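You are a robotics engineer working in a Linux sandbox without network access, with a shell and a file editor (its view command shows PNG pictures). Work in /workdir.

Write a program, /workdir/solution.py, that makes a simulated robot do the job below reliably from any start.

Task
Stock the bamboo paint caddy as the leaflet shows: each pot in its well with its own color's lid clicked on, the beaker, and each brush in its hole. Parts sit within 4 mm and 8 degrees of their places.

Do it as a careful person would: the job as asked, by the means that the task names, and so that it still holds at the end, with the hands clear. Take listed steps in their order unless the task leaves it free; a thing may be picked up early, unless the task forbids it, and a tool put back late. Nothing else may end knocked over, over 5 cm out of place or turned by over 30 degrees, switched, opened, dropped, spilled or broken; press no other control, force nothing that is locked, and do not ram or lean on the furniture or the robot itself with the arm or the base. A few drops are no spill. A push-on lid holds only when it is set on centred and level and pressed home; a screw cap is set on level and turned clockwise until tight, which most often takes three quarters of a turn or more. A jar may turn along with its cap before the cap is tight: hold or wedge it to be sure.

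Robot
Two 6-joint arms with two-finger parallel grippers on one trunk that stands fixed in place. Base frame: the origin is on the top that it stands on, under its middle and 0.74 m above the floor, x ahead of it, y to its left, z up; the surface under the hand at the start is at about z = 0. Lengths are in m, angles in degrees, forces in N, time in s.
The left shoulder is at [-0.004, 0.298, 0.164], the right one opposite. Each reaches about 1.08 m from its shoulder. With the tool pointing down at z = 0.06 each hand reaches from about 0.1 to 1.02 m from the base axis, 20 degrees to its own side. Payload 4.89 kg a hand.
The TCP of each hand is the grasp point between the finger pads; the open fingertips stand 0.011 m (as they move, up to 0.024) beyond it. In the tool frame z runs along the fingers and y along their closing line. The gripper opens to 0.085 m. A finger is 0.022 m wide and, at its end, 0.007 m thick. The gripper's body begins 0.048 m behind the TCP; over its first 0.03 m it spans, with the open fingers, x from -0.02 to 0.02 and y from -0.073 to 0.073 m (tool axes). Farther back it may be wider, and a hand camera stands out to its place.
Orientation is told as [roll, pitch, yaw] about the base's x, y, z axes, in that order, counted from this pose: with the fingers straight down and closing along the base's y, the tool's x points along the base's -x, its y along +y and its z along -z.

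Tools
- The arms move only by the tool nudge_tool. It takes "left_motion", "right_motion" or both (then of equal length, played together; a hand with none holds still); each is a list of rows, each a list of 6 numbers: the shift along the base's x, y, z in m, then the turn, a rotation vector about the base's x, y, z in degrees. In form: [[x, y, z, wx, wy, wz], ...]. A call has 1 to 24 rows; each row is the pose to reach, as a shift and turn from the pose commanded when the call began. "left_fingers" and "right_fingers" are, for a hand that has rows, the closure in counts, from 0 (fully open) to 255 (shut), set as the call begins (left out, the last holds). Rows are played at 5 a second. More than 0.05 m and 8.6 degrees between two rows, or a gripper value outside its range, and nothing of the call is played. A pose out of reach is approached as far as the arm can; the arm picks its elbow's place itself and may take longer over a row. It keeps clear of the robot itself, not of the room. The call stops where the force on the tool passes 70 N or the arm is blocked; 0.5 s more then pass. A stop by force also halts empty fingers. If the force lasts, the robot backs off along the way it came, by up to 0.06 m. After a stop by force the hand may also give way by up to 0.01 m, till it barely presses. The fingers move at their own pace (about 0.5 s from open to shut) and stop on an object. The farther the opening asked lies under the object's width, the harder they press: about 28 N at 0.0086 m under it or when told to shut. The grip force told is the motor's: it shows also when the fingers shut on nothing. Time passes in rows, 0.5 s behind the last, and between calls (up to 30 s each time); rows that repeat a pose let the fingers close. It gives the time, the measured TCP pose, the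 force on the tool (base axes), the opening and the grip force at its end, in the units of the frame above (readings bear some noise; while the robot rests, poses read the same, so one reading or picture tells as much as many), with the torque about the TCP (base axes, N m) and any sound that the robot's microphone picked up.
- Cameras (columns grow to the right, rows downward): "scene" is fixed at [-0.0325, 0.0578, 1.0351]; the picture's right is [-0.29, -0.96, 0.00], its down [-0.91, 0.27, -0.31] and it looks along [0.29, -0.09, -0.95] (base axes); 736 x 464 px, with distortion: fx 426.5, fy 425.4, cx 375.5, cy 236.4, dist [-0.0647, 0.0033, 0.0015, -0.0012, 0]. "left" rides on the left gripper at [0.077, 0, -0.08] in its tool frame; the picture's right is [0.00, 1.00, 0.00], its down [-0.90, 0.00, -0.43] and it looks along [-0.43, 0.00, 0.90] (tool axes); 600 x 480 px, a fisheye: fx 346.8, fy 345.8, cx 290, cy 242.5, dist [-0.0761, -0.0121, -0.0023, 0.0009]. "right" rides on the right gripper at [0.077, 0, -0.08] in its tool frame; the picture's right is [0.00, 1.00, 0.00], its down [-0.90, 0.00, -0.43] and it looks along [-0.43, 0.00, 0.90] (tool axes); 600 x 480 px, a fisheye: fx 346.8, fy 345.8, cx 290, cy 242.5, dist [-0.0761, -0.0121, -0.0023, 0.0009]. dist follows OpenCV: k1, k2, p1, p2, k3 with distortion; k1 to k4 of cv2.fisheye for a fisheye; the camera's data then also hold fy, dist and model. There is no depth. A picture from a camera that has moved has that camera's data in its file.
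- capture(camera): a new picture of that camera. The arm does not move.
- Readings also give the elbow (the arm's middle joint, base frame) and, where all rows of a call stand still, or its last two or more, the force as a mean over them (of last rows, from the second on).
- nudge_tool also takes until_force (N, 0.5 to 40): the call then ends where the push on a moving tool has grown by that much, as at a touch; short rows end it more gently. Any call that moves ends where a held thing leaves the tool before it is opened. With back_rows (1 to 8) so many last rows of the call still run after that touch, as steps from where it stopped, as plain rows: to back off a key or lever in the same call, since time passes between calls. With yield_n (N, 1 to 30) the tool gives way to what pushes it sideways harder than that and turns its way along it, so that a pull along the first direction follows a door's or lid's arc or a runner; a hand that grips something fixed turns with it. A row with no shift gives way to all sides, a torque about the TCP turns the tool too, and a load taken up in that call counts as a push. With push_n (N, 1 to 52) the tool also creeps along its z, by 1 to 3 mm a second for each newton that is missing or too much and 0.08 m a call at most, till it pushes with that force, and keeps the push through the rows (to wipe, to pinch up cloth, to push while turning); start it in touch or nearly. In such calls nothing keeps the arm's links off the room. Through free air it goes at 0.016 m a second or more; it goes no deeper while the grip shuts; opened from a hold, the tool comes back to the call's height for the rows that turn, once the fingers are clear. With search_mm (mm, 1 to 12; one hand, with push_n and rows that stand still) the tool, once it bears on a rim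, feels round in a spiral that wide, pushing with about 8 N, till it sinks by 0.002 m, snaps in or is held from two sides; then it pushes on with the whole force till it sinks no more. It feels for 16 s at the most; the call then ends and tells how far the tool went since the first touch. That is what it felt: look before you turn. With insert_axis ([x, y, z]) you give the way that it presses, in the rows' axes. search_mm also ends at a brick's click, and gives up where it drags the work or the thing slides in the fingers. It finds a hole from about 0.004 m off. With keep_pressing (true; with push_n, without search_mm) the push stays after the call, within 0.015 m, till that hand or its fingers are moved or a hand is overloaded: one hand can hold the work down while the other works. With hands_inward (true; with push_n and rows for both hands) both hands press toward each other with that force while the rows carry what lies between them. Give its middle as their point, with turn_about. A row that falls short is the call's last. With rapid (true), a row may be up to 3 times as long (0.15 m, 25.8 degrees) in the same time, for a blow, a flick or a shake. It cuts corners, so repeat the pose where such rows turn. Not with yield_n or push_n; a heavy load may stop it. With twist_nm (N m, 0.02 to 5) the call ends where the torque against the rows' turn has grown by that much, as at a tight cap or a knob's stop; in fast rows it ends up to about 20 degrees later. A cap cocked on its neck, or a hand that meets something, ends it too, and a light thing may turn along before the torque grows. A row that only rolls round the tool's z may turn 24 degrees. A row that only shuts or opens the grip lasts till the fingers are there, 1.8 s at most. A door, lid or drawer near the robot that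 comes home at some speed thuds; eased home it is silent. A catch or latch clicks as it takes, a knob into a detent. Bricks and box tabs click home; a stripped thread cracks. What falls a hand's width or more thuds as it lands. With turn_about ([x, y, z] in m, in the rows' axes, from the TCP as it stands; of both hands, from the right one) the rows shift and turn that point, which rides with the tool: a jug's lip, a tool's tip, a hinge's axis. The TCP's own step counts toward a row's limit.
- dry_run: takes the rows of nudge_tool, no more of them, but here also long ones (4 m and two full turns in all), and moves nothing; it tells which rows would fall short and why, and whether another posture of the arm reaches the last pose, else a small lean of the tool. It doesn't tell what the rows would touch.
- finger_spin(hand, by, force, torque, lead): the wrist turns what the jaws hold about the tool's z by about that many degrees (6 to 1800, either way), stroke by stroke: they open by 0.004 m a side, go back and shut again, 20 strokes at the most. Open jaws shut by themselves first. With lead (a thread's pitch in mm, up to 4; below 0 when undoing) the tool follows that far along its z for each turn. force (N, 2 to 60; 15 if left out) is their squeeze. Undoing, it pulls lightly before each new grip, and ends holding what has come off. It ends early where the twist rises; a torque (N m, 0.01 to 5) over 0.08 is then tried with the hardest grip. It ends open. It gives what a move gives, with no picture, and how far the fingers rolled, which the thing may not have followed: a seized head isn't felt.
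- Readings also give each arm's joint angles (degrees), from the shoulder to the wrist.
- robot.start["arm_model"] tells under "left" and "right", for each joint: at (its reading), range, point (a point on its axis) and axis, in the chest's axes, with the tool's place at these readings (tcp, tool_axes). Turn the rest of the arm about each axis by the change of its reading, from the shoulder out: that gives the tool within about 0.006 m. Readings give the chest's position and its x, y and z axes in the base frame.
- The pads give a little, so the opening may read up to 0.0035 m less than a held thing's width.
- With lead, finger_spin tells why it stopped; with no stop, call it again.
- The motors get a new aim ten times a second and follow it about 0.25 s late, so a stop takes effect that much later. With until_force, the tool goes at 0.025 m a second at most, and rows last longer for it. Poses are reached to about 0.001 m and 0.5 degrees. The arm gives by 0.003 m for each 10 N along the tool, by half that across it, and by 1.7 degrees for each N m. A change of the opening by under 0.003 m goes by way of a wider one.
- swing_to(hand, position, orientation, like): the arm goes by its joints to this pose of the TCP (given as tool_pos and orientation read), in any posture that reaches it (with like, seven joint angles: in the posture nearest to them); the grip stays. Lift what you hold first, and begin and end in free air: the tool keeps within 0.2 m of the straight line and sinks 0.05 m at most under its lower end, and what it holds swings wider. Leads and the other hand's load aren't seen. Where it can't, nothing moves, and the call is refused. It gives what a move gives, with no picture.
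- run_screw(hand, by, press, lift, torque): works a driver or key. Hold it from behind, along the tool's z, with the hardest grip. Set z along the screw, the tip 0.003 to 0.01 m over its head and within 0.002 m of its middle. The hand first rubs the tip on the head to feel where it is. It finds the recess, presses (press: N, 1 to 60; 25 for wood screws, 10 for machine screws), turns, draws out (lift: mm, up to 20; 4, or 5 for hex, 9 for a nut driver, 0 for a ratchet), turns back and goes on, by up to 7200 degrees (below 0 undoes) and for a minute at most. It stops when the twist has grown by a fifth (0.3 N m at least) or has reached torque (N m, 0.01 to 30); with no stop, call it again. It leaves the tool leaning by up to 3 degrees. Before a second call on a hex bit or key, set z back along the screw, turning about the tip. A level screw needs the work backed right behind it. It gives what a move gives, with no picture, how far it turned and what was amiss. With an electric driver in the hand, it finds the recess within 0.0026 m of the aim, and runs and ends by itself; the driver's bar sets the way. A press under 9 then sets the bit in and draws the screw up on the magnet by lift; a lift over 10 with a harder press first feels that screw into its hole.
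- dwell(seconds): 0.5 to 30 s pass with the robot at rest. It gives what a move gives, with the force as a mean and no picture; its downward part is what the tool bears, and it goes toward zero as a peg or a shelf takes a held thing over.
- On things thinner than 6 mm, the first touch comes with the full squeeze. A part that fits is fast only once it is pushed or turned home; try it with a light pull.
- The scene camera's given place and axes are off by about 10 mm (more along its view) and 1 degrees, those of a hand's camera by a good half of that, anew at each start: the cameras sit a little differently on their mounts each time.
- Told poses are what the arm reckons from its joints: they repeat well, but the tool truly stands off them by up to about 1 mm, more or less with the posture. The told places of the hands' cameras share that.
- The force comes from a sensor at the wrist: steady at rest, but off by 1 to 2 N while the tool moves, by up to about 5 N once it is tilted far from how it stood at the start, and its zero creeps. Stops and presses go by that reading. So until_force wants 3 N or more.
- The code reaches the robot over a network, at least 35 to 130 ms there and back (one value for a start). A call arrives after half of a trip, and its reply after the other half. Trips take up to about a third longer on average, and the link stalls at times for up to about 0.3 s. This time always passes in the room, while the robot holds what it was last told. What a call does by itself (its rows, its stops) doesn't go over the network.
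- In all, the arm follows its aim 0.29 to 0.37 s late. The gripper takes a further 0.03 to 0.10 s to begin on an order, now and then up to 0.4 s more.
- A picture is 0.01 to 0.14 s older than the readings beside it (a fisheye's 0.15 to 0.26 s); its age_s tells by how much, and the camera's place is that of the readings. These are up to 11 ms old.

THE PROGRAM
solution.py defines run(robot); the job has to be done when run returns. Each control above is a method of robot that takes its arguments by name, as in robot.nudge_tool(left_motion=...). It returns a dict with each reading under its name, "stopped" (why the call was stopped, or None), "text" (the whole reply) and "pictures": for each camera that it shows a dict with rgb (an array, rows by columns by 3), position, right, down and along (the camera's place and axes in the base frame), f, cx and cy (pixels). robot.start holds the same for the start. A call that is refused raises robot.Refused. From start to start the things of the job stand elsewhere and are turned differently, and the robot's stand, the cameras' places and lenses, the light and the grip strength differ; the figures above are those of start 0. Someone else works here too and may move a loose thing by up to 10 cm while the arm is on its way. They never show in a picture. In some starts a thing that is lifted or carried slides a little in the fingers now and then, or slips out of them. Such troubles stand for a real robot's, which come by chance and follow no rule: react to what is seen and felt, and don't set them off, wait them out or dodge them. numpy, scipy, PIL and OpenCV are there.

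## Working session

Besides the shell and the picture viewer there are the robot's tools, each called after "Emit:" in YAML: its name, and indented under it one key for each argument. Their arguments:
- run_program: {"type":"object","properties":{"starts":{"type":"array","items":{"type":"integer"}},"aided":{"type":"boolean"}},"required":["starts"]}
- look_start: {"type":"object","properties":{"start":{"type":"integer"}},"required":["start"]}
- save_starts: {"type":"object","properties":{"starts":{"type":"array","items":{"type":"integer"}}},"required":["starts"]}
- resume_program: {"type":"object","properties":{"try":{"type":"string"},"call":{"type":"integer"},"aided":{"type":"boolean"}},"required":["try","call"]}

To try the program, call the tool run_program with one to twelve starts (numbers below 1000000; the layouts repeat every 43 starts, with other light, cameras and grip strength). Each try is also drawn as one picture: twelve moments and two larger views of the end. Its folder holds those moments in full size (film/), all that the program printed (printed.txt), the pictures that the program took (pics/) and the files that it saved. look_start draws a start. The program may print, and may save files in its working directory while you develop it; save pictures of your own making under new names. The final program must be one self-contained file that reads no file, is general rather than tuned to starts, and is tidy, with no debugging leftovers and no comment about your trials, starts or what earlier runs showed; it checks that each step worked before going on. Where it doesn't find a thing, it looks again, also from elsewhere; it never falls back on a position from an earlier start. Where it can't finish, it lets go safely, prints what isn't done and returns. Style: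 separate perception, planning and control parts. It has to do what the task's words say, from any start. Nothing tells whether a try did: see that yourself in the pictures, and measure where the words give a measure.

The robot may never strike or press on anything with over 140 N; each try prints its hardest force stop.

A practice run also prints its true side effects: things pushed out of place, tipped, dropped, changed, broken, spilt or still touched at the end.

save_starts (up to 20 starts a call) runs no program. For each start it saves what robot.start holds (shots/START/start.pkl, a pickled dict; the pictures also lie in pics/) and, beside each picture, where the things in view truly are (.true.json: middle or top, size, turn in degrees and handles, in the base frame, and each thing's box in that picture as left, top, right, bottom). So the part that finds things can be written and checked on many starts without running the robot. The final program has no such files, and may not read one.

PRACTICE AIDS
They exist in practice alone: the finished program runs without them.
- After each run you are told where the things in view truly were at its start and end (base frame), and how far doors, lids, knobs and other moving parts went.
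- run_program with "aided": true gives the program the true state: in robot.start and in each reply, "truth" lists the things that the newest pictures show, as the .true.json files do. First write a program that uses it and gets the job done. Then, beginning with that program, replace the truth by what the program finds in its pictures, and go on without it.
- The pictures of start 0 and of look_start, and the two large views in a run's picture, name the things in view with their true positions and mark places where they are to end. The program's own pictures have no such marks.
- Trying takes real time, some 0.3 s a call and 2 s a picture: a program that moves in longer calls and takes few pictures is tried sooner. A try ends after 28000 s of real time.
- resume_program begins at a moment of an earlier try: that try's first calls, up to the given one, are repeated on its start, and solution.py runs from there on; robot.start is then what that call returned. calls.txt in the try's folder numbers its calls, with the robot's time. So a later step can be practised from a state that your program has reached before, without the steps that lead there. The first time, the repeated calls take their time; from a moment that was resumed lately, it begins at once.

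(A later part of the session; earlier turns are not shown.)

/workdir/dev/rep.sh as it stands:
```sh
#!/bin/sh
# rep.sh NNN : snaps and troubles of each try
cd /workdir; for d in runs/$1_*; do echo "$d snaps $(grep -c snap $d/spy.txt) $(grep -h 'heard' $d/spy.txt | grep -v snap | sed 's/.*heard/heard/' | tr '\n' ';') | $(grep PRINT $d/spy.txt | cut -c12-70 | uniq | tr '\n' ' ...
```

Emit:
run_program:
  starts: [247,248,249,250,251,252,253,254,255,256,257,220]

```text
start 247: the program ran to its end; ended at 626 s after 418 calls; force stops 0; side effects: none; picture: runs/029_start247/film.png
truly, at the start (base frame, m): bamboo paint caddy middle [0.282, -0.142, 0.012], turned 6.0 degrees; yellow paint pot middle [0.435, 0.106, 0.018], turned 100.0 degrees; orange paint pot middle [0.149, -0.002, 0.018], turned -11.0 degrees; pink paint pot middle [0.418, 0.024, 0.018], turned 58.0 degrees; purple paint pot middle [0.493, -0.102, 0.018], turned -130.0 degrees; blue paint pot middle [0.274, 0.207, 0.018], turned -144.0 degrees; teal paint pot middle [0.26, 0.019, 0.018], turned 55.0 degrees; black paint pot middle [0.464, 0.192, 0.018], turned -3.0 degrees; white beaker middle [0.544, 0.212, 0.031], turned -79.0 degrees; red mop brush middle [0.435, -0.443, 0.081], turned -87.0 degrees; green filbert brush middle [0.375, -0.446, 0.076], turned -87.0 degrees; blue detail brush middle [0.495, -0.44, 0.071], turned -87.0 degrees; yellow pot lid middle [0.29, -0.362, 0.024], turned -86.0 degrees; orange pot lid middle [0.207, -0.289, 0.024], turned -86.0 degrees; pink pot lid middle [0.44, -0.274, 0.024], turned -86.0 degrees; purple pot lid middle [0.212, -0.367, 0.024], turned -86.0 degrees
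truly, at the end (base frame, m): bamboo paint caddy middle [0.282, -0.142, 0.012], turned 6.0 degrees; yellow paint pot middle [0.162, -0.193, 0.026], turned 90.0 degrees; orange paint pot middle [0.227, -0.186, 0.026], turned -21.0 degrees; pink paint pot middle [0.292, -0.18, 0.026], turned 37.0 degrees; purple paint pot middle [0.356, -0.173, 0.026], turned -129.0 degrees; blue paint pot middle [0.155, -0.12, 0.026], turned 165.0 degrees; teal paint pot middle [0.22, -0.114, 0.026], turned 45.0 degrees; black paint pot middle [0.284, -0.108, 0.026], turned -13.0 degrees; white beaker middle [0.352, -0.101, 0.039], turned -99.0 degrees; red mop brush middle [0.41, -0.082, 0.083], turned 2.0 degrees; green filbert brush middle [0.415, -0.128, 0.078], turned -7.0 degrees; blue detail brush middle [0.419, -0.174, 0.073], turned -57.0 degrees; yellow pot lid middle [0.162, -0.193, 0.043], turned -57.0 degrees; orange pot lid middle [0.227, -0.186, 0.043], turned -46.0 degrees; pink pot lid middle [0.292, -0.18, 0.043], turned -66.0 degrees; purple pot lid middle [0.356, -0.173, 0.043], turned -6.0 degrees
red brush: it does not show in its place
The caddy is stocked.

start 248: the program ran to its end; ended at 661 s after 421 calls; force stops 0; side effects: none; picture: runs/029_start248/film.png
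truly, at the start (base frame, m): bamboo paint caddy middle [0.322, -0.123, 0.012], turned -88.0 degrees; yellow paint pot middle [0.2, 0.108, 0.018], turned 166.0 degrees; orange paint pot middle [0.344, 0.14, 0.018], turned 64.0 degrees; pink paint pot middle [0.13, 0.014, 0.018], turned -91.0 degrees; purple paint pot middle [0.53, 0.222, 0.018], turned 91.0 degrees; blue paint pot middle [0.112, -0.159, 0.018], turned 6.0 degrees; teal paint pot middle [0.328, 0.266, 0.018], turned -170.0 degrees; black paint pot middle [0.19, -0.043, 0.018], turned -92.0 degrees; white beaker middle [0.022, 0.169, 0.031], turned -169.0 degrees; red mop brush middle [0.36, -0.507, 0.081], turned -86.0 degrees; green filbert brush middle [0.3, -0.512, 0.076], turned -86.0 degrees; blue detail brush middle [0.419, -0.502, 0.071], turned -86.0 degrees; yellow pot lid middle [0.306, -0.42, 0.024], turned -88.0 degrees; orange pot lid middle [0.225, -0.345, 0.024], turned -88.0 degrees; pink pot lid middle [0.459, -0.337, 0.024], turned -88.0 degrees; purple pot lid middle [0.228, -0.423, 0.024], turned -88.0 degrees
truly, at the end (base frame, m): bamboo paint caddy middle [0.322, -0.123, 0.012], turned -88.0 degrees; yellow paint pot middle [0.28, -0.001, 0.026], turned 156.0 degrees; orange paint pot middle [0.282, -0.067, 0.026], turned 54.0 degrees; pink paint pot middle [0.284, -0.131, 0.026], turned -102.0 degrees; purple paint pot middle [0.285, -0.196, 0.026], turned 154.0 degrees; blue paint pot middle [0.352, 0.002, 0.026], turned -4.0 degrees; teal paint pot middle [0.355, -0.063, 0.026], turned 160.0 degrees; white beaker middle [0.358, -0.196, 0.039], turned -130.0 degrees; red mop brush middle [0.373, -0.255, 0.083], turned -25.0 degrees; green filbert brush middle [0.327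, -0.257, 0.078], turned -55.0 degrees; blue detail brush middle [0.281, -0.259, 0.073], turned -65.0 degrees; yellow pot lid middle [0.28, -0.001, 0.043], turned -78.0 degrees; orange pot lid middle [0.282, -0.067, 0.043], turned 3.0 degrees; pink pot lid middle [0.284, -0.131, 0.043], turned -59.0 degrees; purple pot lid middle [0.285, -0.196, 0.043], turned -18.0 degrees; blue pot lid middle [0.352, 0.002, 0.043], turned 13.0 degrees
black pot: it moved while the hand came down
black pot: it is not where it was
The caddy is stocked.

start 249: the program ran to its end; ended at 657 s after 435 calls; force stops 0; side effects: none; picture: runs/029_start249/film.png
truly, at the start (base frame, m): bamboo paint caddy middle [0.33, -0.126, 0.012], turned -7.0 degrees; yellow paint pot middle [0.433, 0.035, 0.018], turned 37.0 degrees; orange paint pot middle [0.486, 0.168, 0.018], turned 69.0 degrees; pink paint pot middle [0.168, 0.03, 0.018], turned -48.0 degrees; purple paint pot middle [0.467, 0.266, 0.018], turned -90.0 degrees; blue paint pot middle [0.203, 0.32, 0.018], turned 55.0 degrees; teal paint pot middle [0.34, 0.055, 0.018], turned 126.0 degrees; black paint pot middle [0.364, 0.143, 0.018], turned 33.0 degrees; white beaker middle [0.279, 0.156, 0.031], turned 110.0 degrees; red mop brush middle [0.325, -0.441, 0.081], turned -92.0 degrees; green filbert brush middle [0.265, -0.439, 0.076], turned -92.0 degrees; blue detail brush middle [0.385, -0.443, 0.071], turned -92.0 degrees; yellow pot lid middle [0.299, -0.363, 0.024], turned -93.0 degrees; orange pot lid middle [0.225, -0.281, 0.024], turned -93.0 degrees; pink pot lid middle [0.459, -0.293, 0.024], turned -93.0 degrees; purple pot lid middle [0.221, -0.359, 0.024], turned -93.0 degrees
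truly, at the end (base frame, m): bamboo paint caddy middle [0.33, -0.126, 0.012], turned -7.0 degrees; yellow paint pot middle [0.203, -0.149, 0.026], turned 37.0 degrees; orange paint pot middle [0.267, -0.157, 0.026], turned 60.0 degrees; pink paint pot middle [0.331, -0.165, 0.026], turned -88.0 degrees; purple paint pot middle [0.396, -0.173, 0.026], turned -120.0 degrees; blue paint pot middle [0.211, -0.077, 0.026], turned -6.0 degrees; teal paint pot middle [0.275, -0.085, 0.026], turned 116.0 degrees; black paint pot middle [0.339, -0.093, 0.026], turned 33.0 degrees; white beaker middle [0.408, -0.102, 0.039], turned 90.0 degrees; red mop brush middle [0.469, -0.097, 0.083], turned 18.0 degrees; green filbert brush middle [0.463, -0.143, 0.078], turned -32.0 degrees; blue detail brush middle [0.457, -0.189, 0.073], turned -62.0 degrees; yellow pot lid middle [0.203, -0.149, 0.043], turned -43.0 degrees; orange pot lid middle [0.267, -0.157, 0.043], turned -73.0 degrees; pink pot lid middle [0.331, -0.165, 0.043], turned -93.0 degrees; purple pot lid middle [0.396, -0.173, 0.043], turned -104.0 degrees
blue pot: it moved while the hand came down
blue pot: it needs another approach
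The caddy is stocked.

start 250: the program ran to its end; ended at 616 s after 399 calls; force stops 0; side effects: none; picture: runs/029_start250/film.png
truly, at the start (base frame, m): bamboo paint caddy middle [0.254, -0.159, 0.012], turned -23.0 degrees; yellow paint pot middle [0.467, 0.079, 0.018], turned -170.0 degrees; orange paint pot middle [0.394, 0.043, 0.018], turned -165.0 degrees; pink paint pot middle [0.333, 0.136, 0.018], turned 167.0 degrees; purple paint pot middle [0.478, -0.056, 0.018], turned -138.0 degrees; blue paint pot middle [0.233, 0.188, 0.018], turned 17.0 degrees; teal paint pot middle [0.18, 0.074, 0.018], turned 12.0 degrees; black paint pot middle [0.264, 0.264, 0.018], turned -51.0 degrees; white beaker middle [0.429, 0.183, 0.031], turned -31.0 degrees; red mop brush middle [0.443, -0.49, 0.081], turned -96.0 degrees; green filbert brush middle [0.383, -0.483, 0.076], turned -96.0 degrees; blue detail brush middle [0.503, -0.496, 0.071], turned -96.0 degrees; yellow pot lid middle [0.336, -0.411, 0.024], turned -90.0 degrees; orange pot lid middle [0.258, -0.332, 0.024], turned -90.0 degrees; pink pot lid middle [0.492, -0.334, 0.024], turned -90.0 degrees; purple pot lid middle [0.258, -0.41, 0.024], turned -90.0 degrees
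truly, at the end (base frame, m): bamboo paint caddy middle [0.254, -0.159, 0.012], turned -23.0 degrees; yellow paint pot middle [0.125, -0.145, 0.026], turned -160.0 degrees; orange paint pot middle [0.185, -0.172, 0.026], turned -174.0 degrees; pink paint pot middle [0.245, -0.197, 0.026], turned 136.0 degrees; purple paint pot middle [0.305, -0.222, 0.026], turned -158.0 degrees; teal paint pot middle [0.214, -0.105, 0.026], turned -8.0 degrees; black paint pot middle [0.273, -0.13, 0.026], turned -81.0 degrees; white beaker middle [0.335, -0.157, 0.039], turned -61.0 degrees; red mop brush middle [0.396, -0.168, 0.083], turned -25.0 degrees; green filbert brush middle [0.378, -0.21, 0.078], turned -16.0 degrees; blue detail brush middle [0.36, -0.253, 0.073], turned -65.0 degrees; orange pot lid middle [0.185, -0.172, 0.043], turned -40.0 degrees; pink pot lid middle [0.245, -0.197, 0.043], turned -100.0 degrees; purple pot lid middle [0.305, -0.222, 0.043], turned -100.0 degrees; blue pot lid middle [0.153, -0.079, 0.043], turned 20.0 degrees; teal pot lid middle [0.214, -0.105, 0.043], turned -20.0 degrees
The caddy is stocked.

start 251: the program ran to its end; ended at 737 s after 468 calls; force stops 0; side effects: none; picture: runs/029_start251/film.png
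truly, at the start (base frame, m): bamboo paint caddy middle [0.175, -0.173, 0.012], turned 100.0 degrees; yellow paint pot middle [0.044, 0.127, 0.018], turned -104.0 degrees; orange paint pot middle [0.591, 0.191, 0.018], turned -74.0 degrees; pink paint pot middle [0.444, 0.112, 0.018], turned 5.0 degrees; purple paint pot middle [0.361, 0.013, 0.018], turned 42.0 degrees; blue paint pot middle [0.395, -0.215, 0.018], turned 143.0 degrees; teal paint pot middle [0.348, 0.115, 0.018], turned -28.0 degrees; black paint pot middle [0.402, -0.067, 0.018], turned -87.0 degrees; white beaker middle [0.317, -0.113, 0.031], turned 174.0 degrees; red mop brush middle [0.44, -0.553, 0.081], turned -85.0 degrees; green filbert brush middle [0.38, -0.559, 0.076], turned -85.0 degrees; blue detail brush middle [0.5, -0.548, 0.071], turned -85.0 degrees; yellow pot lid middle [0.283, -0.471, 0.024], turned -87.0 degrees; orange pot lid middle [0.201, -0.398, 0.024], turned -87.0 degrees; pink pot lid middle [0.434, -0.385, 0.024], turned -87.0 degrees; purple pot lid middle [0.205, -0.476, 0.024], turned -87.0 degrees
truly, at the end (base frame, m): bamboo paint caddy middle [0.175, -0.173, 0.012], turned 100.0 degrees; yellow paint pot middle [0.234, -0.289, 0.026], turned -105.0 degrees; orange paint pot middle [0.222, -0.224, 0.026], turned -163.0 degrees; pink paint pot middle [0.211, -0.161, 0.026], turned -35.0 degrees; purple paint pot middle [0.2, -0.096, 0.026], turned 21.0 degrees; blue paint pot middle [0.163, -0.302, 0.026], turned 82.0 degrees; teal paint pot middle [0.152, -0.236, 0.026], turned -98.0 degrees; black paint pot middle [0.141, -0.173, 0.026], turned -28.0 degrees; white beaker middle [0.129, -0.106, 0.039], turned -170.0 degrees; red mop brush middle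 [0.108, -0.049, 0.083], turned -45.0 degrees; green filbert brush middle [0.153, -0.041, 0.078], turned -47.0 degrees; blue detail brush middle [0.198, -0.033, 0.073], turned 0.0 degrees; yellow pot lid middle [0.234, -0.289, 0.043], turned -51.0 degrees; orange pot lid middle [0.222, -0.224, 0.043], turned 3.0 degrees; pink pot lid middle [0.211, -0.161, 0.043], turned -67.0 degrees; purple pot lid middle [0.2, -0.096, 0.043], turned 3.0 degrees
black pot: it moved while the hand came down
black pot: it needs another approach
orange pot: stopped in row 11 (left hand): the held thing left the tool; the commanded pos
The caddy is stocked.

start 252: the program ran to its end; ended at 787 s after 512 calls; force stops 0; side effects: none; picture: runs/029_start252/film.png
truly, at the start (base frame, m): bamboo paint caddy middle [0.304, -0.059, 0.012], turned 96.0 degrees; yellow paint pot middle [0.129, 0.034, 0.018], turned 97.0 degrees; orange paint pot middle [0.226, 0.191, 0.018], turned -36.0 degrees; pink paint pot middle [0.402, 0.285, 0.018], turned -8.0 degrees; purple paint pot middle [0.443, 0.22, 0.018], turned 177.0 degrees; blue paint pot middle [0.465, 0.135, 0.018], turned 157.0 degrees; teal paint pot middle [0.444, 0.047, 0.018], turned 14.0 degrees; black paint pot middle [0.297, 0.31, 0.018], turned -43.0 degrees; white beaker middle [0.129, 0.235, 0.031], turned -145.0 degrees; red mop brush middle [0.452, -0.454, 0.081], turned -91.0 degrees; green filbert brush middle [0.392, -0.453, 0.076], turned -91.0 degrees; blue detail brush middle [0.512, -0.456, 0.071], turned -91.0 degrees; yellow pot lid middle [0.281, -0.357, 0.024], turned -90.0 degrees; orange pot lid middle [0.203, -0.279, 0.024], turned -90.0 degrees; pink pot lid middle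 [0.437, -0.279, 0.024], turned -90.0 degrees; purple pot lid middle [0.203, -0.357, 0.024], turned -90.0 degrees
truly, at the end (base frame, m): bamboo paint caddy middle [0.304, -0.059, 0.012], turned 96.0 degrees; yellow paint pot middle [0.354, -0.179, 0.026], turned 67.0 degrees; orange paint pot middle [0.347, -0.115, 0.026], turned -56.0 degrees; pink paint pot middle [0.341, -0.049, 0.026], turned -49.0 degrees; purple paint pot middle [0.335, 0.015, 0.026], turned 147.0 degrees; blue paint pot middle [0.282, -0.186, 0.026], turned 117.0 degrees; teal paint pot middle [0.276, -0.122, 0.026], turned -5.0 degrees; black paint pot middle [0.269, -0.057, 0.026], turned 65.0 degrees; white beaker middle [0.262, 0.011, 0.039], turned -86.0 degrees; red mop brush middle [0.245, 0.07, 0.083], turned -42.0 degrees; green filbert brush middle [0.291, 0.074, 0.078], turned 69.0 degrees; blue detail brush middle [0.336, 0.079, 0.073], turned -11.0 degrees; yellow pot lid middle [0.354, -0.179, 0.043], turned -81.0 degrees; orange pot lid middle [0.347, -0.115, 0.043], turned -70.0 degrees; pink pot lid middle [0.341, -0.049, 0.043], turned -80.0 degrees; purple pot lid middle [0.335, 0.015, 0.043], turned -20.0 degrees
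black pot: it does not go home
black pot: it cannot be made out in the fingers
black pot: it does not go home
green brush: it does not show in its place
The caddy is stocked.

start 253: the program ran to its end; ended at 629 s after 425 calls; force stops 0; side effects: none; picture: runs/029_start253/film.png
truly, at the start (base frame, m): bamboo paint caddy middle [0.371, -0.051, 0.012], turned -87.0 degrees; yellow paint pot middle [0.244, -0.017, 0.018], turned -89.0 degrees; orange paint pot middle [0.397, 0.233, 0.018], turned -17.0 degrees; pink paint pot middle [0.112, 0.249, 0.018], turned -77.0 degrees; purple paint pot middle [0.503, -0.011, 0.018], turned -129.0 degrees; blue paint pot middle [0.128, 0.039, 0.018], turned 83.0 degrees; teal paint pot middle [0.634, 0.225, 0.018], turned 100.0 degrees; black paint pot middle [0.281, 0.239, 0.018], turned -87.0 degrees; white beaker middle [0.506, 0.125, 0.031], turned 45.0 degrees; red mop brush middle [0.388, -0.452, 0.081], turned -83.0 degrees; green filbert brush middle [0.329, -0.46, 0.076], turned -83.0 degrees; blue detail brush middle [0.448, -0.444, 0.071], turned -83.0 degrees; yellow pot lid middle [0.315, -0.36, 0.024], turned -94.0 degrees; orange pot lid middle [0.242, -0.278, 0.024], turned -94.0 degrees; pink pot lid middle [0.475, -0.292, 0.024], turned -94.0 degrees; purple pot lid middle [0.237, -0.356, 0.024], turned -94.0 degrees
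truly, at the end (base frame, m): bamboo paint caddy middle [0.371, -0.051, 0.012], turned -87.0 degrees; yellow paint pot middle [0.327, 0.069, 0.026], turned -78.0 degrees; orange paint pot middle [0.331, 0.005, 0.026], turned -45.0 degrees; pink paint pot middle [0.333, -0.06, 0.026], turned -28.0 degrees; purple paint pot middle [0.337, -0.124, 0.026], turned -150.0 degrees; blue paint pot middle [0.399, 0.075, 0.026], turned 63.0 degrees; teal paint pot middle [0.402, 0.009, 0.026], turned 91.0 degrees; black paint pot middle [0.406, -0.056, 0.026], turned -177.0 degrees; white beaker middle [0.409, -0.123, 0.039], turned 15.0 degrees; red mop brush middle [0.425, -0.182, 0.083], turned -23.0 degrees; green filbert brush middle [0.379, -0.185, 0.078], turned -53.0 degrees; blue detail brush middle [0.333, -0.187, 0.073], turned -42.0 degrees; yellow pot lid middle [0.327, 0.069, 0.043], turned -84.0 degrees; orange pot lid middle [0.331, 0.005, 0.043], turned -83.0 degrees; pink pot lid middle [0.333, -0.06, 0.043], turned -93.0 degrees; purple pot lid middle [0.337, -0.124, 0.043], turned -83.0 degrees
orange pot: it moved while the hand came down
orange pot: it needs another approach
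The caddy is stocked.

start 254: the program ran to its end; ended at 670 s after 440 calls; force stops 0; side effects: none; picture: runs/029_start254/film.png
truly, at the start (base frame, m): bamboo paint caddy middle [0.396, -0.057, 0.012], turned -76.0 degrees; yellow paint pot middle [0.445, 0.3, 0.018], turned -52.0 degrees; orange paint pot middle [0.402, 0.18, 0.018], turned -28.0 degrees; pink paint pot middle [0.485, 0.156, 0.018], turned -2.0 degrees; purple paint pot middle [0.178, -0.008, 0.018], turned -128.0 degrees; blue paint pot middle [0.226, -0.155, 0.018], turned 46.0 degrees; teal paint pot middle [0.305, 0.193, 0.018], turned 130.0 degrees; black paint pot middle [0.209, 0.165, 0.018], turned 86.0 degrees; white beaker middle [0.617, 0.264, 0.031], turned -50.0 degrees; red mop brush middle [0.353, -0.453, 0.081], turned -89.0 degrees; green filbert brush middle [0.293, -0.453, 0.076], turned -89.0 degrees; blue detail brush middle [0.413, -0.452, 0.071], turned -89.0 degrees; yellow pot lid middle [0.32, -0.354, 0.024], turned -91.0 degrees; orange pot lid middle [0.243, -0.276, 0.024], turned -91.0 degrees; pink pot lid middle [0.477, -0.278, 0.024], turned -91.0 degrees; purple pot lid middle [0.242, -0.354, 0.024], turned -91.0 degrees
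truly, at the end (base frame, m): bamboo paint caddy middle [0.396, -0.057, 0.012], turned -76.0 degrees; yellow paint pot middle [0.33, 0.053, 0.026], turned -92.0 degrees; orange paint pot middle [0.345, -0.009, 0.026], turned -52.0 degrees; pink paint pot middle [0.362, -0.073, 0.026], turned -33.0 degrees; purple paint pot middle [0.378, -0.135, 0.026], turned -119.0 degrees; blue paint pot middle [0.399, 0.071, 0.026], turned 96.0 degrees; teal paint pot middle [0.415, 0.008, 0.026], turned 121.0 degrees; black paint pot middle [0.431, -0.055, 0.026], turned 76.0 degrees; white beaker middle [0.448, -0.12, 0.039], turned -92.0 degrees; red mop brush middle [0.475, -0.176, 0.083], turned -64.0 degrees; green filbert brush middle [0.43, -0.187, 0.078], turned -69.0 degrees; blue detail brush middle [0.385, -0.198, 0.073], turned -59.0 degrees; yellow pot lid middle [0.33, 0.053, 0.043], turned -71.0 degrees; orange pot lid middle [0.345, -0.009, 0.043], turned -72.0 degrees; pink pot lid middle [0.362, -0.073, 0.043], turned -73.0 degrees; purple pot lid middle [0.378, -0.135, 0.043], turned -80.0 degrees
orange pot: it moved while the hand came down
orange pot: it needs another approach
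red brush: it does not show in its place
The caddy is stocked.

start 255: the program ran to its end; ended at 679 s after 411 calls; force stops 0; side effects: none; picture: runs/029_start255/film.png
truly, at the start (base frame, m): bamboo paint caddy middle [0.225, -0.152, 0.012], turned 1.0 degrees; yellow paint pot middle [0.302, 0.238, 0.018], turned 102.0 degrees; orange paint pot middle [0.325, 0.003, 0.018], turned -94.0 degrees; pink paint pot middle [0.237, -0.023, 0.018], turned 48.0 degrees; purple paint pot middle [0.375, 0.151, 0.018], turned -126.0 degrees; blue paint pot middle [0.578, 0.328, 0.018], turned -18.0 degrees; teal paint pot middle [0.483, 0.303, 0.018], turned 21.0 degrees; black paint pot middle [0.115, 0.02, 0.018], turned -147.0 degrees; white beaker middle [0.396, 0.016, 0.031], turned 86.0 degrees; red mop brush middle [0.39, -0.451, 0.081], turned -99.0 degrees; green filbert brush middle [0.331, -0.442, 0.076], turned -99.0 degrees; blue detail brush middle [0.45, -0.46, 0.071], turned -99.0 degrees; yellow pot lid middle [0.343, -0.355, 0.024], turned -88.0 degrees; orange pot lid middle [0.263, -0.279, 0.024], turned -88.0 degrees; pink pot lid middle [0.497, -0.272, 0.024], turned -88.0 degrees; purple pot lid middle [0.265, -0.357, 0.024], turned -88.0 degrees
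truly, at the end (base frame, m): bamboo paint caddy middle [0.225, -0.152, 0.012], turned 1.0 degrees; yellow paint pot middle [0.102, -0.193, 0.026], turned 42.0 degrees; orange paint pot middle [0.167, -0.192, 0.026], turned -93.0 degrees; pink paint pot middle [0.233, -0.191, 0.026], turned 29.0 degrees; purple paint pot middle [0.298, -0.19, 0.026], turned -166.0 degrees; teal paint pot middle [0.166, -0.12, 0.026], turned -40.0 degrees; black paint pot middle [0.231, -0.118, 0.026], turned -137.0 degrees; white beaker middle [0.299, -0.116, 0.039], turned 86.0 degrees; red mop brush middle [0.358, -0.102, 0.083], turned 2.0 degrees; green filbert brush middle [0.36, -0.149, 0.078], turned 1.0 degrees; blue detail brush middle [0.36, -0.194, 0.073], turned -59.0 degrees; yellow pot lid middle [0.102, -0.193, 0.043], turned -69.0 degrees; orange pot lid middle [0.167, -0.192, 0.043], turned -68.0 degrees; pink pot lid middle [0.233, -0.191, 0.043], turned -78.0 degrees; purple pot lid middle [0.298, -0.19, 0.043], turned -88.0 degrees; blue pot lid middle [0.101, -0.122, 0.043], turned -78.0 degrees
The caddy is stocked.

start 256: the program ran to its end; ended at 697 s after 419 calls; force stops 0; side effects: none; picture: runs/029_start256/film.png
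truly, at the start (base frame, m): bamboo paint caddy middle [0.376, -0.063, 0.012], turned -97.0 degrees; yellow paint pot middle [0.337, 0.16, 0.018], turned -93.0 degrees; orange paint pot middle [0.351, 0.321, 0.018], turned 96.0 degrees; pink paint pot middle [0.261, 0.199, 0.018], turned -15.0 degrees; purple paint pot middle [0.413, 0.164, 0.018], turned 136.0 degrees; blue paint pot middle [0.216, -0.042, 0.018], turned -76.0 degrees; teal paint pot middle [0.105, 0.223, 0.018], turned -60.0 degrees; black paint pot middle [0.607, 0.195, 0.018], turned -77.0 degrees; white beaker middle [0.462, 0.254, 0.031], turned 9.0 degrees; red mop brush middle [0.363, -0.441, 0.081], turned -92.0 degrees; green filbert brush middle [0.303, -0.439, 0.076], turned -92.0 degrees; blue detail brush middle [0.423, -0.443, 0.071], turned -92.0 degrees; yellow pot lid middle [0.279, -0.37, 0.024], turned -90.0 degrees; orange pot lid middle [0.201, -0.292, 0.024], turned -90.0 degrees; pink pot lid middle [0.435, -0.292, 0.024], turned -90.0 degrees; purple pot lid middle [0.201, -0.37, 0.024], turned -90.0 degrees
truly, at the end (base frame, m): bamboo paint caddy middle [0.376, -0.063, 0.012], turned -97.0 degrees; yellow paint pot middle [0.353, 0.064, 0.026], turned -103.0 degrees; orange paint pot middle [0.345, 0.001, 0.026], turned 46.0 degrees; pink paint pot middle [0.337, -0.065, 0.026], turned -45.0 degrees; purple paint pot middle [0.329, -0.129, 0.026], turned 86.0 degrees; blue paint pot middle [0.425, 0.056, 0.026], turned -46.0 degrees; teal paint pot middle [0.417, -0.009, 0.026], turned -10.0 degrees; black paint pot middle [0.409, -0.073, 0.026], turned -128.0 degrees; white beaker middle [0.4, -0.141, 0.039], turned -51.0 degrees; red mop brush middle [0.403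, -0.203, 0.083], turned -52.0 degrees; green filbert brush middle [0.359, -0.196, 0.078], turned -72.0 degrees; blue detail brush middle [0.314, -0.189, 0.073], turned -42.0 degrees; yellow pot lid middle [0.353, 0.064, 0.043], turned -120.0 degrees; orange pot lid middle [0.345, 0.001, 0.043], turned -80.0 degrees; pink pot lid middle [0.337, -0.065, 0.043], turned -100.0 degrees; purple pot lid middle [0.329, -0.129, 0.043], turned -19.0 degrees
The caddy is stocked.

start 257: the program ran to its end; ended at 620 s after 416 calls; force stops 0; side effects: none; picture: runs/029_start257/film.png
truly, at the start (base frame, m): bamboo paint caddy middle [0.263, -0.071, 0.012], turned -18.0 degrees; yellow paint pot middle [0.501, 0.17, 0.018], turned -76.0 degrees; orange paint pot middle [0.356, 0.275, 0.018], turned -136.0 degrees; pink paint pot middle [0.503, 0.066, 0.018], turned -79.0 degrees; blue paint pot middle [0.33, 0.144, 0.018], turned -117.0 degrees; teal paint pot middle [0.201, 0.15, 0.018], turned 167.0 degrees; black paint pot middle [0.43, 0.292, 0.018], turned 91.0 degrees; white beaker middle [0.553, 0.262, 0.031], turned -155.0 degrees; red mop brush middle [0.415, -0.429, 0.081], turned -108.0 degrees; green filbert brush middle [0.358, -0.411, 0.076], turned -108.0 degrees; blue detail brush middle [0.472, -0.447, 0.071], turned -108.0 degrees; yellow pot lid middle [0.328, -0.33, 0.024], turned -88.0 degrees; orange pot lid middle [0.247, -0.255, 0.024], turned -88.0 degrees; pink pot lid middle [0.481, -0.246, 0.024], turned -88.0 degrees; purple pot lid middle [0.25, -0.333, 0.024], turned -88.0 degrees; blue pot lid middle [0.406, -0.327, 0.024], turned -88.0 degrees
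truly, at the end (base frame, m): bamboo paint caddy middle [0.263, -0.071, 0.012], turned -18.0 degrees; yellow paint pot middle [0.133, -0.069, 0.026], turned -82.0 degrees; orange paint pot middle [0.196, -0.089, 0.026], turned -137.0 degrees; pink paint pot middle [0.257, -0.11, 0.026], turned -73.0 degrees; purple paint pot middle [0.319, -0.13, 0.026], turned 39.0 degrees; blue paint pot middle [0.156, 0.001, 0.026], turned -117.0 degrees; teal paint pot middle [0.218, -0.02, 0.026], turned 147.0 degrees; black paint pot middle [0.279, -0.041, 0.026], turned 82.0 degrees; white beaker middle [0.344, -0.063, 0.039], turned 145.0 degrees; red mop brush middle [0.405, -0.069, 0.083], turned -38.0 degrees; green filbert brush middle [0.391, -0.113, 0.078], turned -17.0 degrees; blue detail brush middle [0.376, -0.157, 0.073], turned -58.0 degrees; yellow pot lid middle [0.133, -0.069, 0.043], turned -109.0 degrees; orange pot lid middle [0.196, -0.089, 0.043], turned -89.0 degrees; pink pot lid middle [0.257, -0.11, 0.043], turned -97.0 degrees; purple pot lid middle [0.319, -0.13, 0.043], turned -88.0 degrees
yellow pot: it moved while the hand came down
yellow pot: it needs another approach
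The caddy is stocked.

start 220: the program ran to its end; ended at 722 s after 447 calls; force stops 0; side effects: none; picture: runs/029_start220/film.png
truly, at the start (base frame, m): bamboo paint caddy middle [0.246, -0.203, 0.012], turned -165.0 degrees; yellow paint pot middle [0.504, -0.04, 0.018], turned -169.0 degrees; orange paint pot middle [0.403, 0.141, 0.018], turned 103.0 degrees; pink paint pot middle [0.31, 0.152, 0.018], turned 136.0 degrees; purple paint pot middle [0.263, -0.031, 0.018], turned -111.0 degrees; blue paint pot middle [0.378, -0.031, 0.018], turned -162.0 degrees; teal paint pot middle [0.369, 0.063, 0.018], turned -131.0 degrees; black paint pot middle [0.17, 0.004, 0.018], turned 38.0 degrees; white beaker middle [0.495, -0.25, 0.031], turned 174.0 degrees; red mop brush middle [0.503, -0.539, 0.081], turned -105.0 degrees; green filbert brush middle [0.445, -0.523, 0.076], turned -105.0 degrees; blue detail brush middle [0.561, -0.555, 0.071], turned -105.0 degrees; yellow pot lid middle [0.279, -0.447, 0.024], turned -91.0 degrees; orange pot lid middle [0.202, -0.368, 0.024], turned -91.0 degrees; pink pot lid middle [0.436, -0.372, 0.024], turned -91.0 degrees; purple pot lid middle [0.201, -0.446, 0.024], turned -91.0 degrees
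truly, at the end (base frame, m): bamboo paint caddy middle [0.255, -0.163, 0.012], turned 178.0 degrees; yellow paint pot middle [0.38, -0.128, 0.026], turned -178.0 degrees; orange paint pot middle [0.314, -0.127, 0.026], turned 83.0 degrees; pink paint pot middle [0.249, -0.125, 0.026], turned 116.0 degrees; purple paint pot middle [0.185, -0.123, 0.026], turned -112.0 degrees; blue paint pot middle [0.377, -0.201, 0.026], turned 169.0 degrees; teal paint pot middle [0.313, -0.197, 0.026], turned -151.0 degrees; black paint pot middle [0.248, -0.197, 0.026], turned 8.0 degrees; white beaker middle [0.179, -0.194, 0.039], turned 165.0 degrees; red mop brush middle [0.12, -0.204, 0.083], turned 14.0 degrees; green filbert brush middle [0.121, -0.159, 0.078], turned -5.0 degrees; blue detail brush middle [0.122, -0.113, 0.073], turned -15.0 degrees; yellow pot lid middle [0.38, -0.128, 0.043], turned -61.0 degrees; orange pot lid middle [0.314, -0.127, 0.043], turned -11.0 degrees; pink pot lid middle [0.249, -0.125, 0.043], turned -72.0 degrees; purple pot lid middle [0.185, -0.123, 0.043], turned 9.0 degrees
The caddy is stocked.
```

```bash
cd /workdir; sh dev/rep.sh 029; grep -n -B12 -A40 "PRINT black pot: it does not go home" runs/029_start252/spy.txt | cut -c1-200 | head -150
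```

```text
runs/029_start220 snaps 7  | The caddy is stocked.;
runs/029_start247 snaps 7  | red brush: it does not show in its place;The caddy is stocked.;
runs/029_start248 snaps 7  | black pot: it moved while the hand came down;black pot: it is not where it was;The caddy is stocked.;
runs/029_start249 snaps 7  | blue pot: it moved while the hand came down;blue pot: it needs another approach;The caddy is stocked.;
runs/029_start250 snaps 7  | The caddy is stocked.;
runs/029_start251 snaps 7  | black pot: it moved while the hand came down;black pot: it needs another approach;orange pot: stopped in row 11 (left hand): the held thing l;The caddy is stocked.;
runs/029_start252 snaps 7  | black pot: it does not go home;black pot: it cannot be made out in the fingers;black pot: it does not go home;green brush: it does not show in its place;The caddy is stocked.;
runs/029_start253 snaps 7  | orange pot: it moved while the hand came down;orange pot: it needs another approach;The caddy is stocked.;
runs/029_start254 snaps 7  | orange pot: it moved while the hand came down;orange pot: it needs another approach;red brush: it does not show in its place;The caddy is stocked.;
runs/029_start255 snaps 7  | The caddy is stocked.;
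runs/029_start256 snaps 7  | The caddy is stocked.;
runs/029_start257 snaps 7  | yellow pot: it moved while the hand came down;yellow pot: it needs another approach;The caddy is stocked.;
59-56 118.2 r 6 [0.298, 0.3102, 0.0431] [0.0, 0.0, 60.1] F [-0.5, 0.2, 0.1] w 0.0551 0.1
60-57 120.0 r 2 [0.298, 0.3102, 0.0432] [0.0, -0.1, 60.1] F [-0.8, -0.1, -0.2] w 0.0423 29.1
61-58 121.9 r 6 [0.2976, 0.3096, 0.1178] [0.0, -0.1, 60.1] F [-0.9, 0.2, -0.9] w 0.0423 31.0
62-59 dry_run
63-60 125.5 r 14 [0.2697, -0.0558, 0.1459] [-0.5, 0.1, 40.1] F [-0.2, 0.3, -1.0] w 0.0423 30.8
64-61 capture stock advance seat
65-   # load ('pot', 'black') moved [-0.2 -0.1  4.5] [-1.9  0. ] tilt -1.8 sup 0.54
66-   # caddy [304.  -59.1  95.8]
67-62 127.6 r 6 [0.2689, -0.0578, 0.095] [0.4, -1.8, 40.1] F [-0.3, 0.1, -0.6] w 0.0423 30.3
68-63 128.9 r 3 [0.2685, -0.0578, 0.0789] [0.4, -1.9, 40.1] F [-0.3, 0.5, -0.1] w 0.0423 30.8
69-64 131.5 r 16 [0.2687, -0.0578, 0.0631] [0.4, -1.8, 40.1] F [-0.1, 0.3, 0.6] w 0.0423 30.7 stopped in row 10 (right hand): the force on the tool changed by as much as was asked; the
70-   # touch ('pot', 'black') short 7.5 off [ 0.1 -0. ]
71:   # PRINT black pot: it does not go home
72-65 133.1 r 4 [0.2685, -0.0578, 0.103] [-0.1, -2.0, 40.2] F [-1.1, 0.4, -0.5] w 0.0423 30.7
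73-66 dry_run
74-67 135.1 r 6 [0.2658, -0.0596, 0.1502] [-0.3, -1.6, 39.7] F [-0.7, 0.1, -0.6] w 0.0423 30.2
75-68 capture stock advance seat
76-   # load ('pot', 'black') moved [0.1 0.  0. ] [-0.1  0. ] tilt -2.0 sup 0.40
77-   # PRINT black pot: it cannot be made out in the fingers
78-69 136.7 r 4 [0.2659, -0.0596, 0.1501] [0.2, -1.4, 39.6] F [-0.3, 0.1, -0.7] w 0.0423 30.9
79-70 dry_run
80-71 138.3 r 4 [0.2657, -0.0599, 0.1509] [-0.1, -2.1, 40.2] F [-0.9, 0.2, -0.7] w 0.0423 30.9
81-72 capture stock advance seat
82-   # load ('pot', 'black') moved [0.  0.1 0. ] [-0.1 -0.1] tilt -2.0 sup 0.47
83-   # caddy [303.8 -59.2  95.8]
84-73 140.3 r 6 [0.2683, -0.0571, 0.0953] [-0.1, -2.1, 40.2] F [-1.2, 0.2, -0.4] w 0.0423 30.5
85-74 141.3 r 1 [0.268, -0.0571, 0.0902] [-0.1, -2.1, 40.2] F [-0.4, -0.1, -0.2] w 0.0423 30.3
86-75 142.2 r 1 [0.2689, -0.0576, 0.0871] [-0.1, -2.1, 40.2] F [-0.7, 0.1, -0.2] w 0.0423 30.6
87-76 143.1 r 1 [0.2676, -0.058, 0.0824] [-0.1, -2.1, 40.2] F [-1.0, 0.6, 0.2] w 0.0423 30.9
88-77 144.0 r 1 [0.2677, -0.0581, 0.0789] [-0.1, -2.1, 40.2] F [-0.8, 0.2, -0.7] w 0.0423 30.5
89-78 146.7 r 16 [0.268, -0.0576, 0.0632] [-0.1, -2.1, 40.2] F [0.3, 0.4, 0.9] w 0.0423 30.8 stopped in row 11 (right hand): the force on the tool changed by as much as was asked; the
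90-   # touch ('pot', 'black') short 7.5 off [-0.   0.2]
91:   # PRINT black pot: it does not go home
92-79 148.6 r 6 [0.2679, -0.0578, 0.1027] [0.4, -1.9, 40.1] F [-0.9, 0.3, -0.4] w 0.0423 31.2
93-80 dry_run
94-81 151.4 r 10 [0.1594, -0.0848, 0.1427] [-0.2, -1.9, 79.7] F [-0.5, 0.5, -0.7] w 0.0423 30.4
95-82 153.0 r 4 [0.1597, -0.0822, 0.1233] [0.3, -2.1, 80.1] F [-1.0, -0.1, -0.3] w 0.0423 30.6
96-83 157.7 r 24 [0.1602, -0.0813, 0.0547] [0.2, -2.1, 80.2] F [-1.0, 0.7, 0.6] w 0.0423 30.7 stopped in row 21 (right hand): the force on the tool changed by as much as was asked; the
97-84 159.0 r 2 [0.1602, -0.0814, 0.0546] [0.2, -2.1, 80.2] F [-0.9, 0.6, 0.4] w 0.0505 0.0
98-85 160.9 r 6 [0.1598, -0.0817, 0.1296] [-0.2, -1.9, 80.2] F [-1.0, -0.1, -0.3] w 0.0505 0.0
99-86 dry_run
100-87 163.4 r 8 [0.1519, -0.1067, 0.2646] [0.2, 0.0, 73.6] F [-0.7, 0.4, -0.3] w 0.0853 0.0
101-88 capture relocate sweep look_at
102-   # fit confirm ('pot', 'black') [262.3 -62.8   8. ] [-7.1 -6.2 -0. ] [-0.1 -0.1] sup 0.55 view 1.00
103-89 dry_run
104-90 168.8 r 14 [0.1733, -0.0797, 0.1486] [-0.1, 0.1, 3.5] F [-0.5, -0.2, 0.1] w 0.0853 0.1
105-91 capture relocate look_round look_at
106-92 dry_run
107-93 173.5 r 19 [0.4796, -0.4683, 0.3802] [-0.1, -0.1, -24.9] F [-0.9, 0.1, -0.6] w 0.0853 0.1
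108-94 dry_run
109-95 178.9 l 23 [0.1623, -0.0938, 0.1481] [0.2, 0.0, -78.6] F [0.0, 0.2, 0.1] w 0.0853 0.2
110-96 capture relocate look_round look_at
111-97 dry_run
112-98 182.5 l 14 [0.1728, -0.0832, 0.1488] [-0.3, 0.0, -8.9] F [-0.5, 0.1, 0.1] w 0.0853 0.1
113-99 capture relocate look_round look_at
114-   # RELOCATE ('pot', 'black') (array([160. , -80.8,  18. ]), 0, False) None
115-100 dry_run
116-101 187.1 l 13 [0.1601, -0.0807, 0.1182] [0.2, 0.0, -70.0] F [0.3, 0.1, 0.1] w 0.0551 0.1
117-102 capture advance fetch close_in
118-   # fit confirm ('pot', 'black') [160.2 -80.8  -0.1] [ 0.2 -0.  -0.1] [ 0. -0.] sup 0.91 view 1.00
119-103 189.1 l 6 [0.1602, -0.0809, 0.0705] [-0.2, -0.1, -70.0] F [0.0, -0.1, 0.5] w 0.0551 0.0
120-104 capture advance fetch close_in
121-   # fit close_in ('pot', 'black') [160.1 -80.8   0. ] [-0.   0.   0.1] [-0. -0.] sup 0.90 view 1.00
122-105 191.1 l 6 [0.1605, -0.0807, 0.043] [-0.2, -0.1, -70.0] F [-0.2, 0.3, 0.0] w 0.0551 0.0
123-106 192.4 l 2 [0.1605, -0.0806, 0.0433] [-0.3, -0.1, -70.0] F [0.2, 0.1, 0.5] w 0.042 29.6
124-107 194.3 l 6 [0.1601, -0.0804, 0.1181] [0.1, 0.0, -70.0] F [0.1, -0.1, -0.5] w 0.042 29.1
125-108 dry_run
126-109 198.6 l 17 [0.2695, -0.0565, 0.1462] [0.4, -0.3, 19.9] F [-0.1, 0.2, -0.4] w 0.042 29.2
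127-110 capture stock advance seat
128-   # load ('pot', 'black') moved [-0.2  0.4 -0. ] [ 0.3 -0.2] tilt 0.2 sup 0.78
129-   # caddy [303.9 -58.6  96. ]
130-111 200.6 l 6 [0.2694, -0.0567, 0.0906] [-0.5, 0.3, 20.4] F [0.0, 0.2, -0.2] w 0.042 29.4
131-112 201.5 l 1 [0.2694, -0.0568, 0.0863] [-0.5, 0.3, 20.4] F [0.0, 0.3, -0.3] w 0.042 28.9
```

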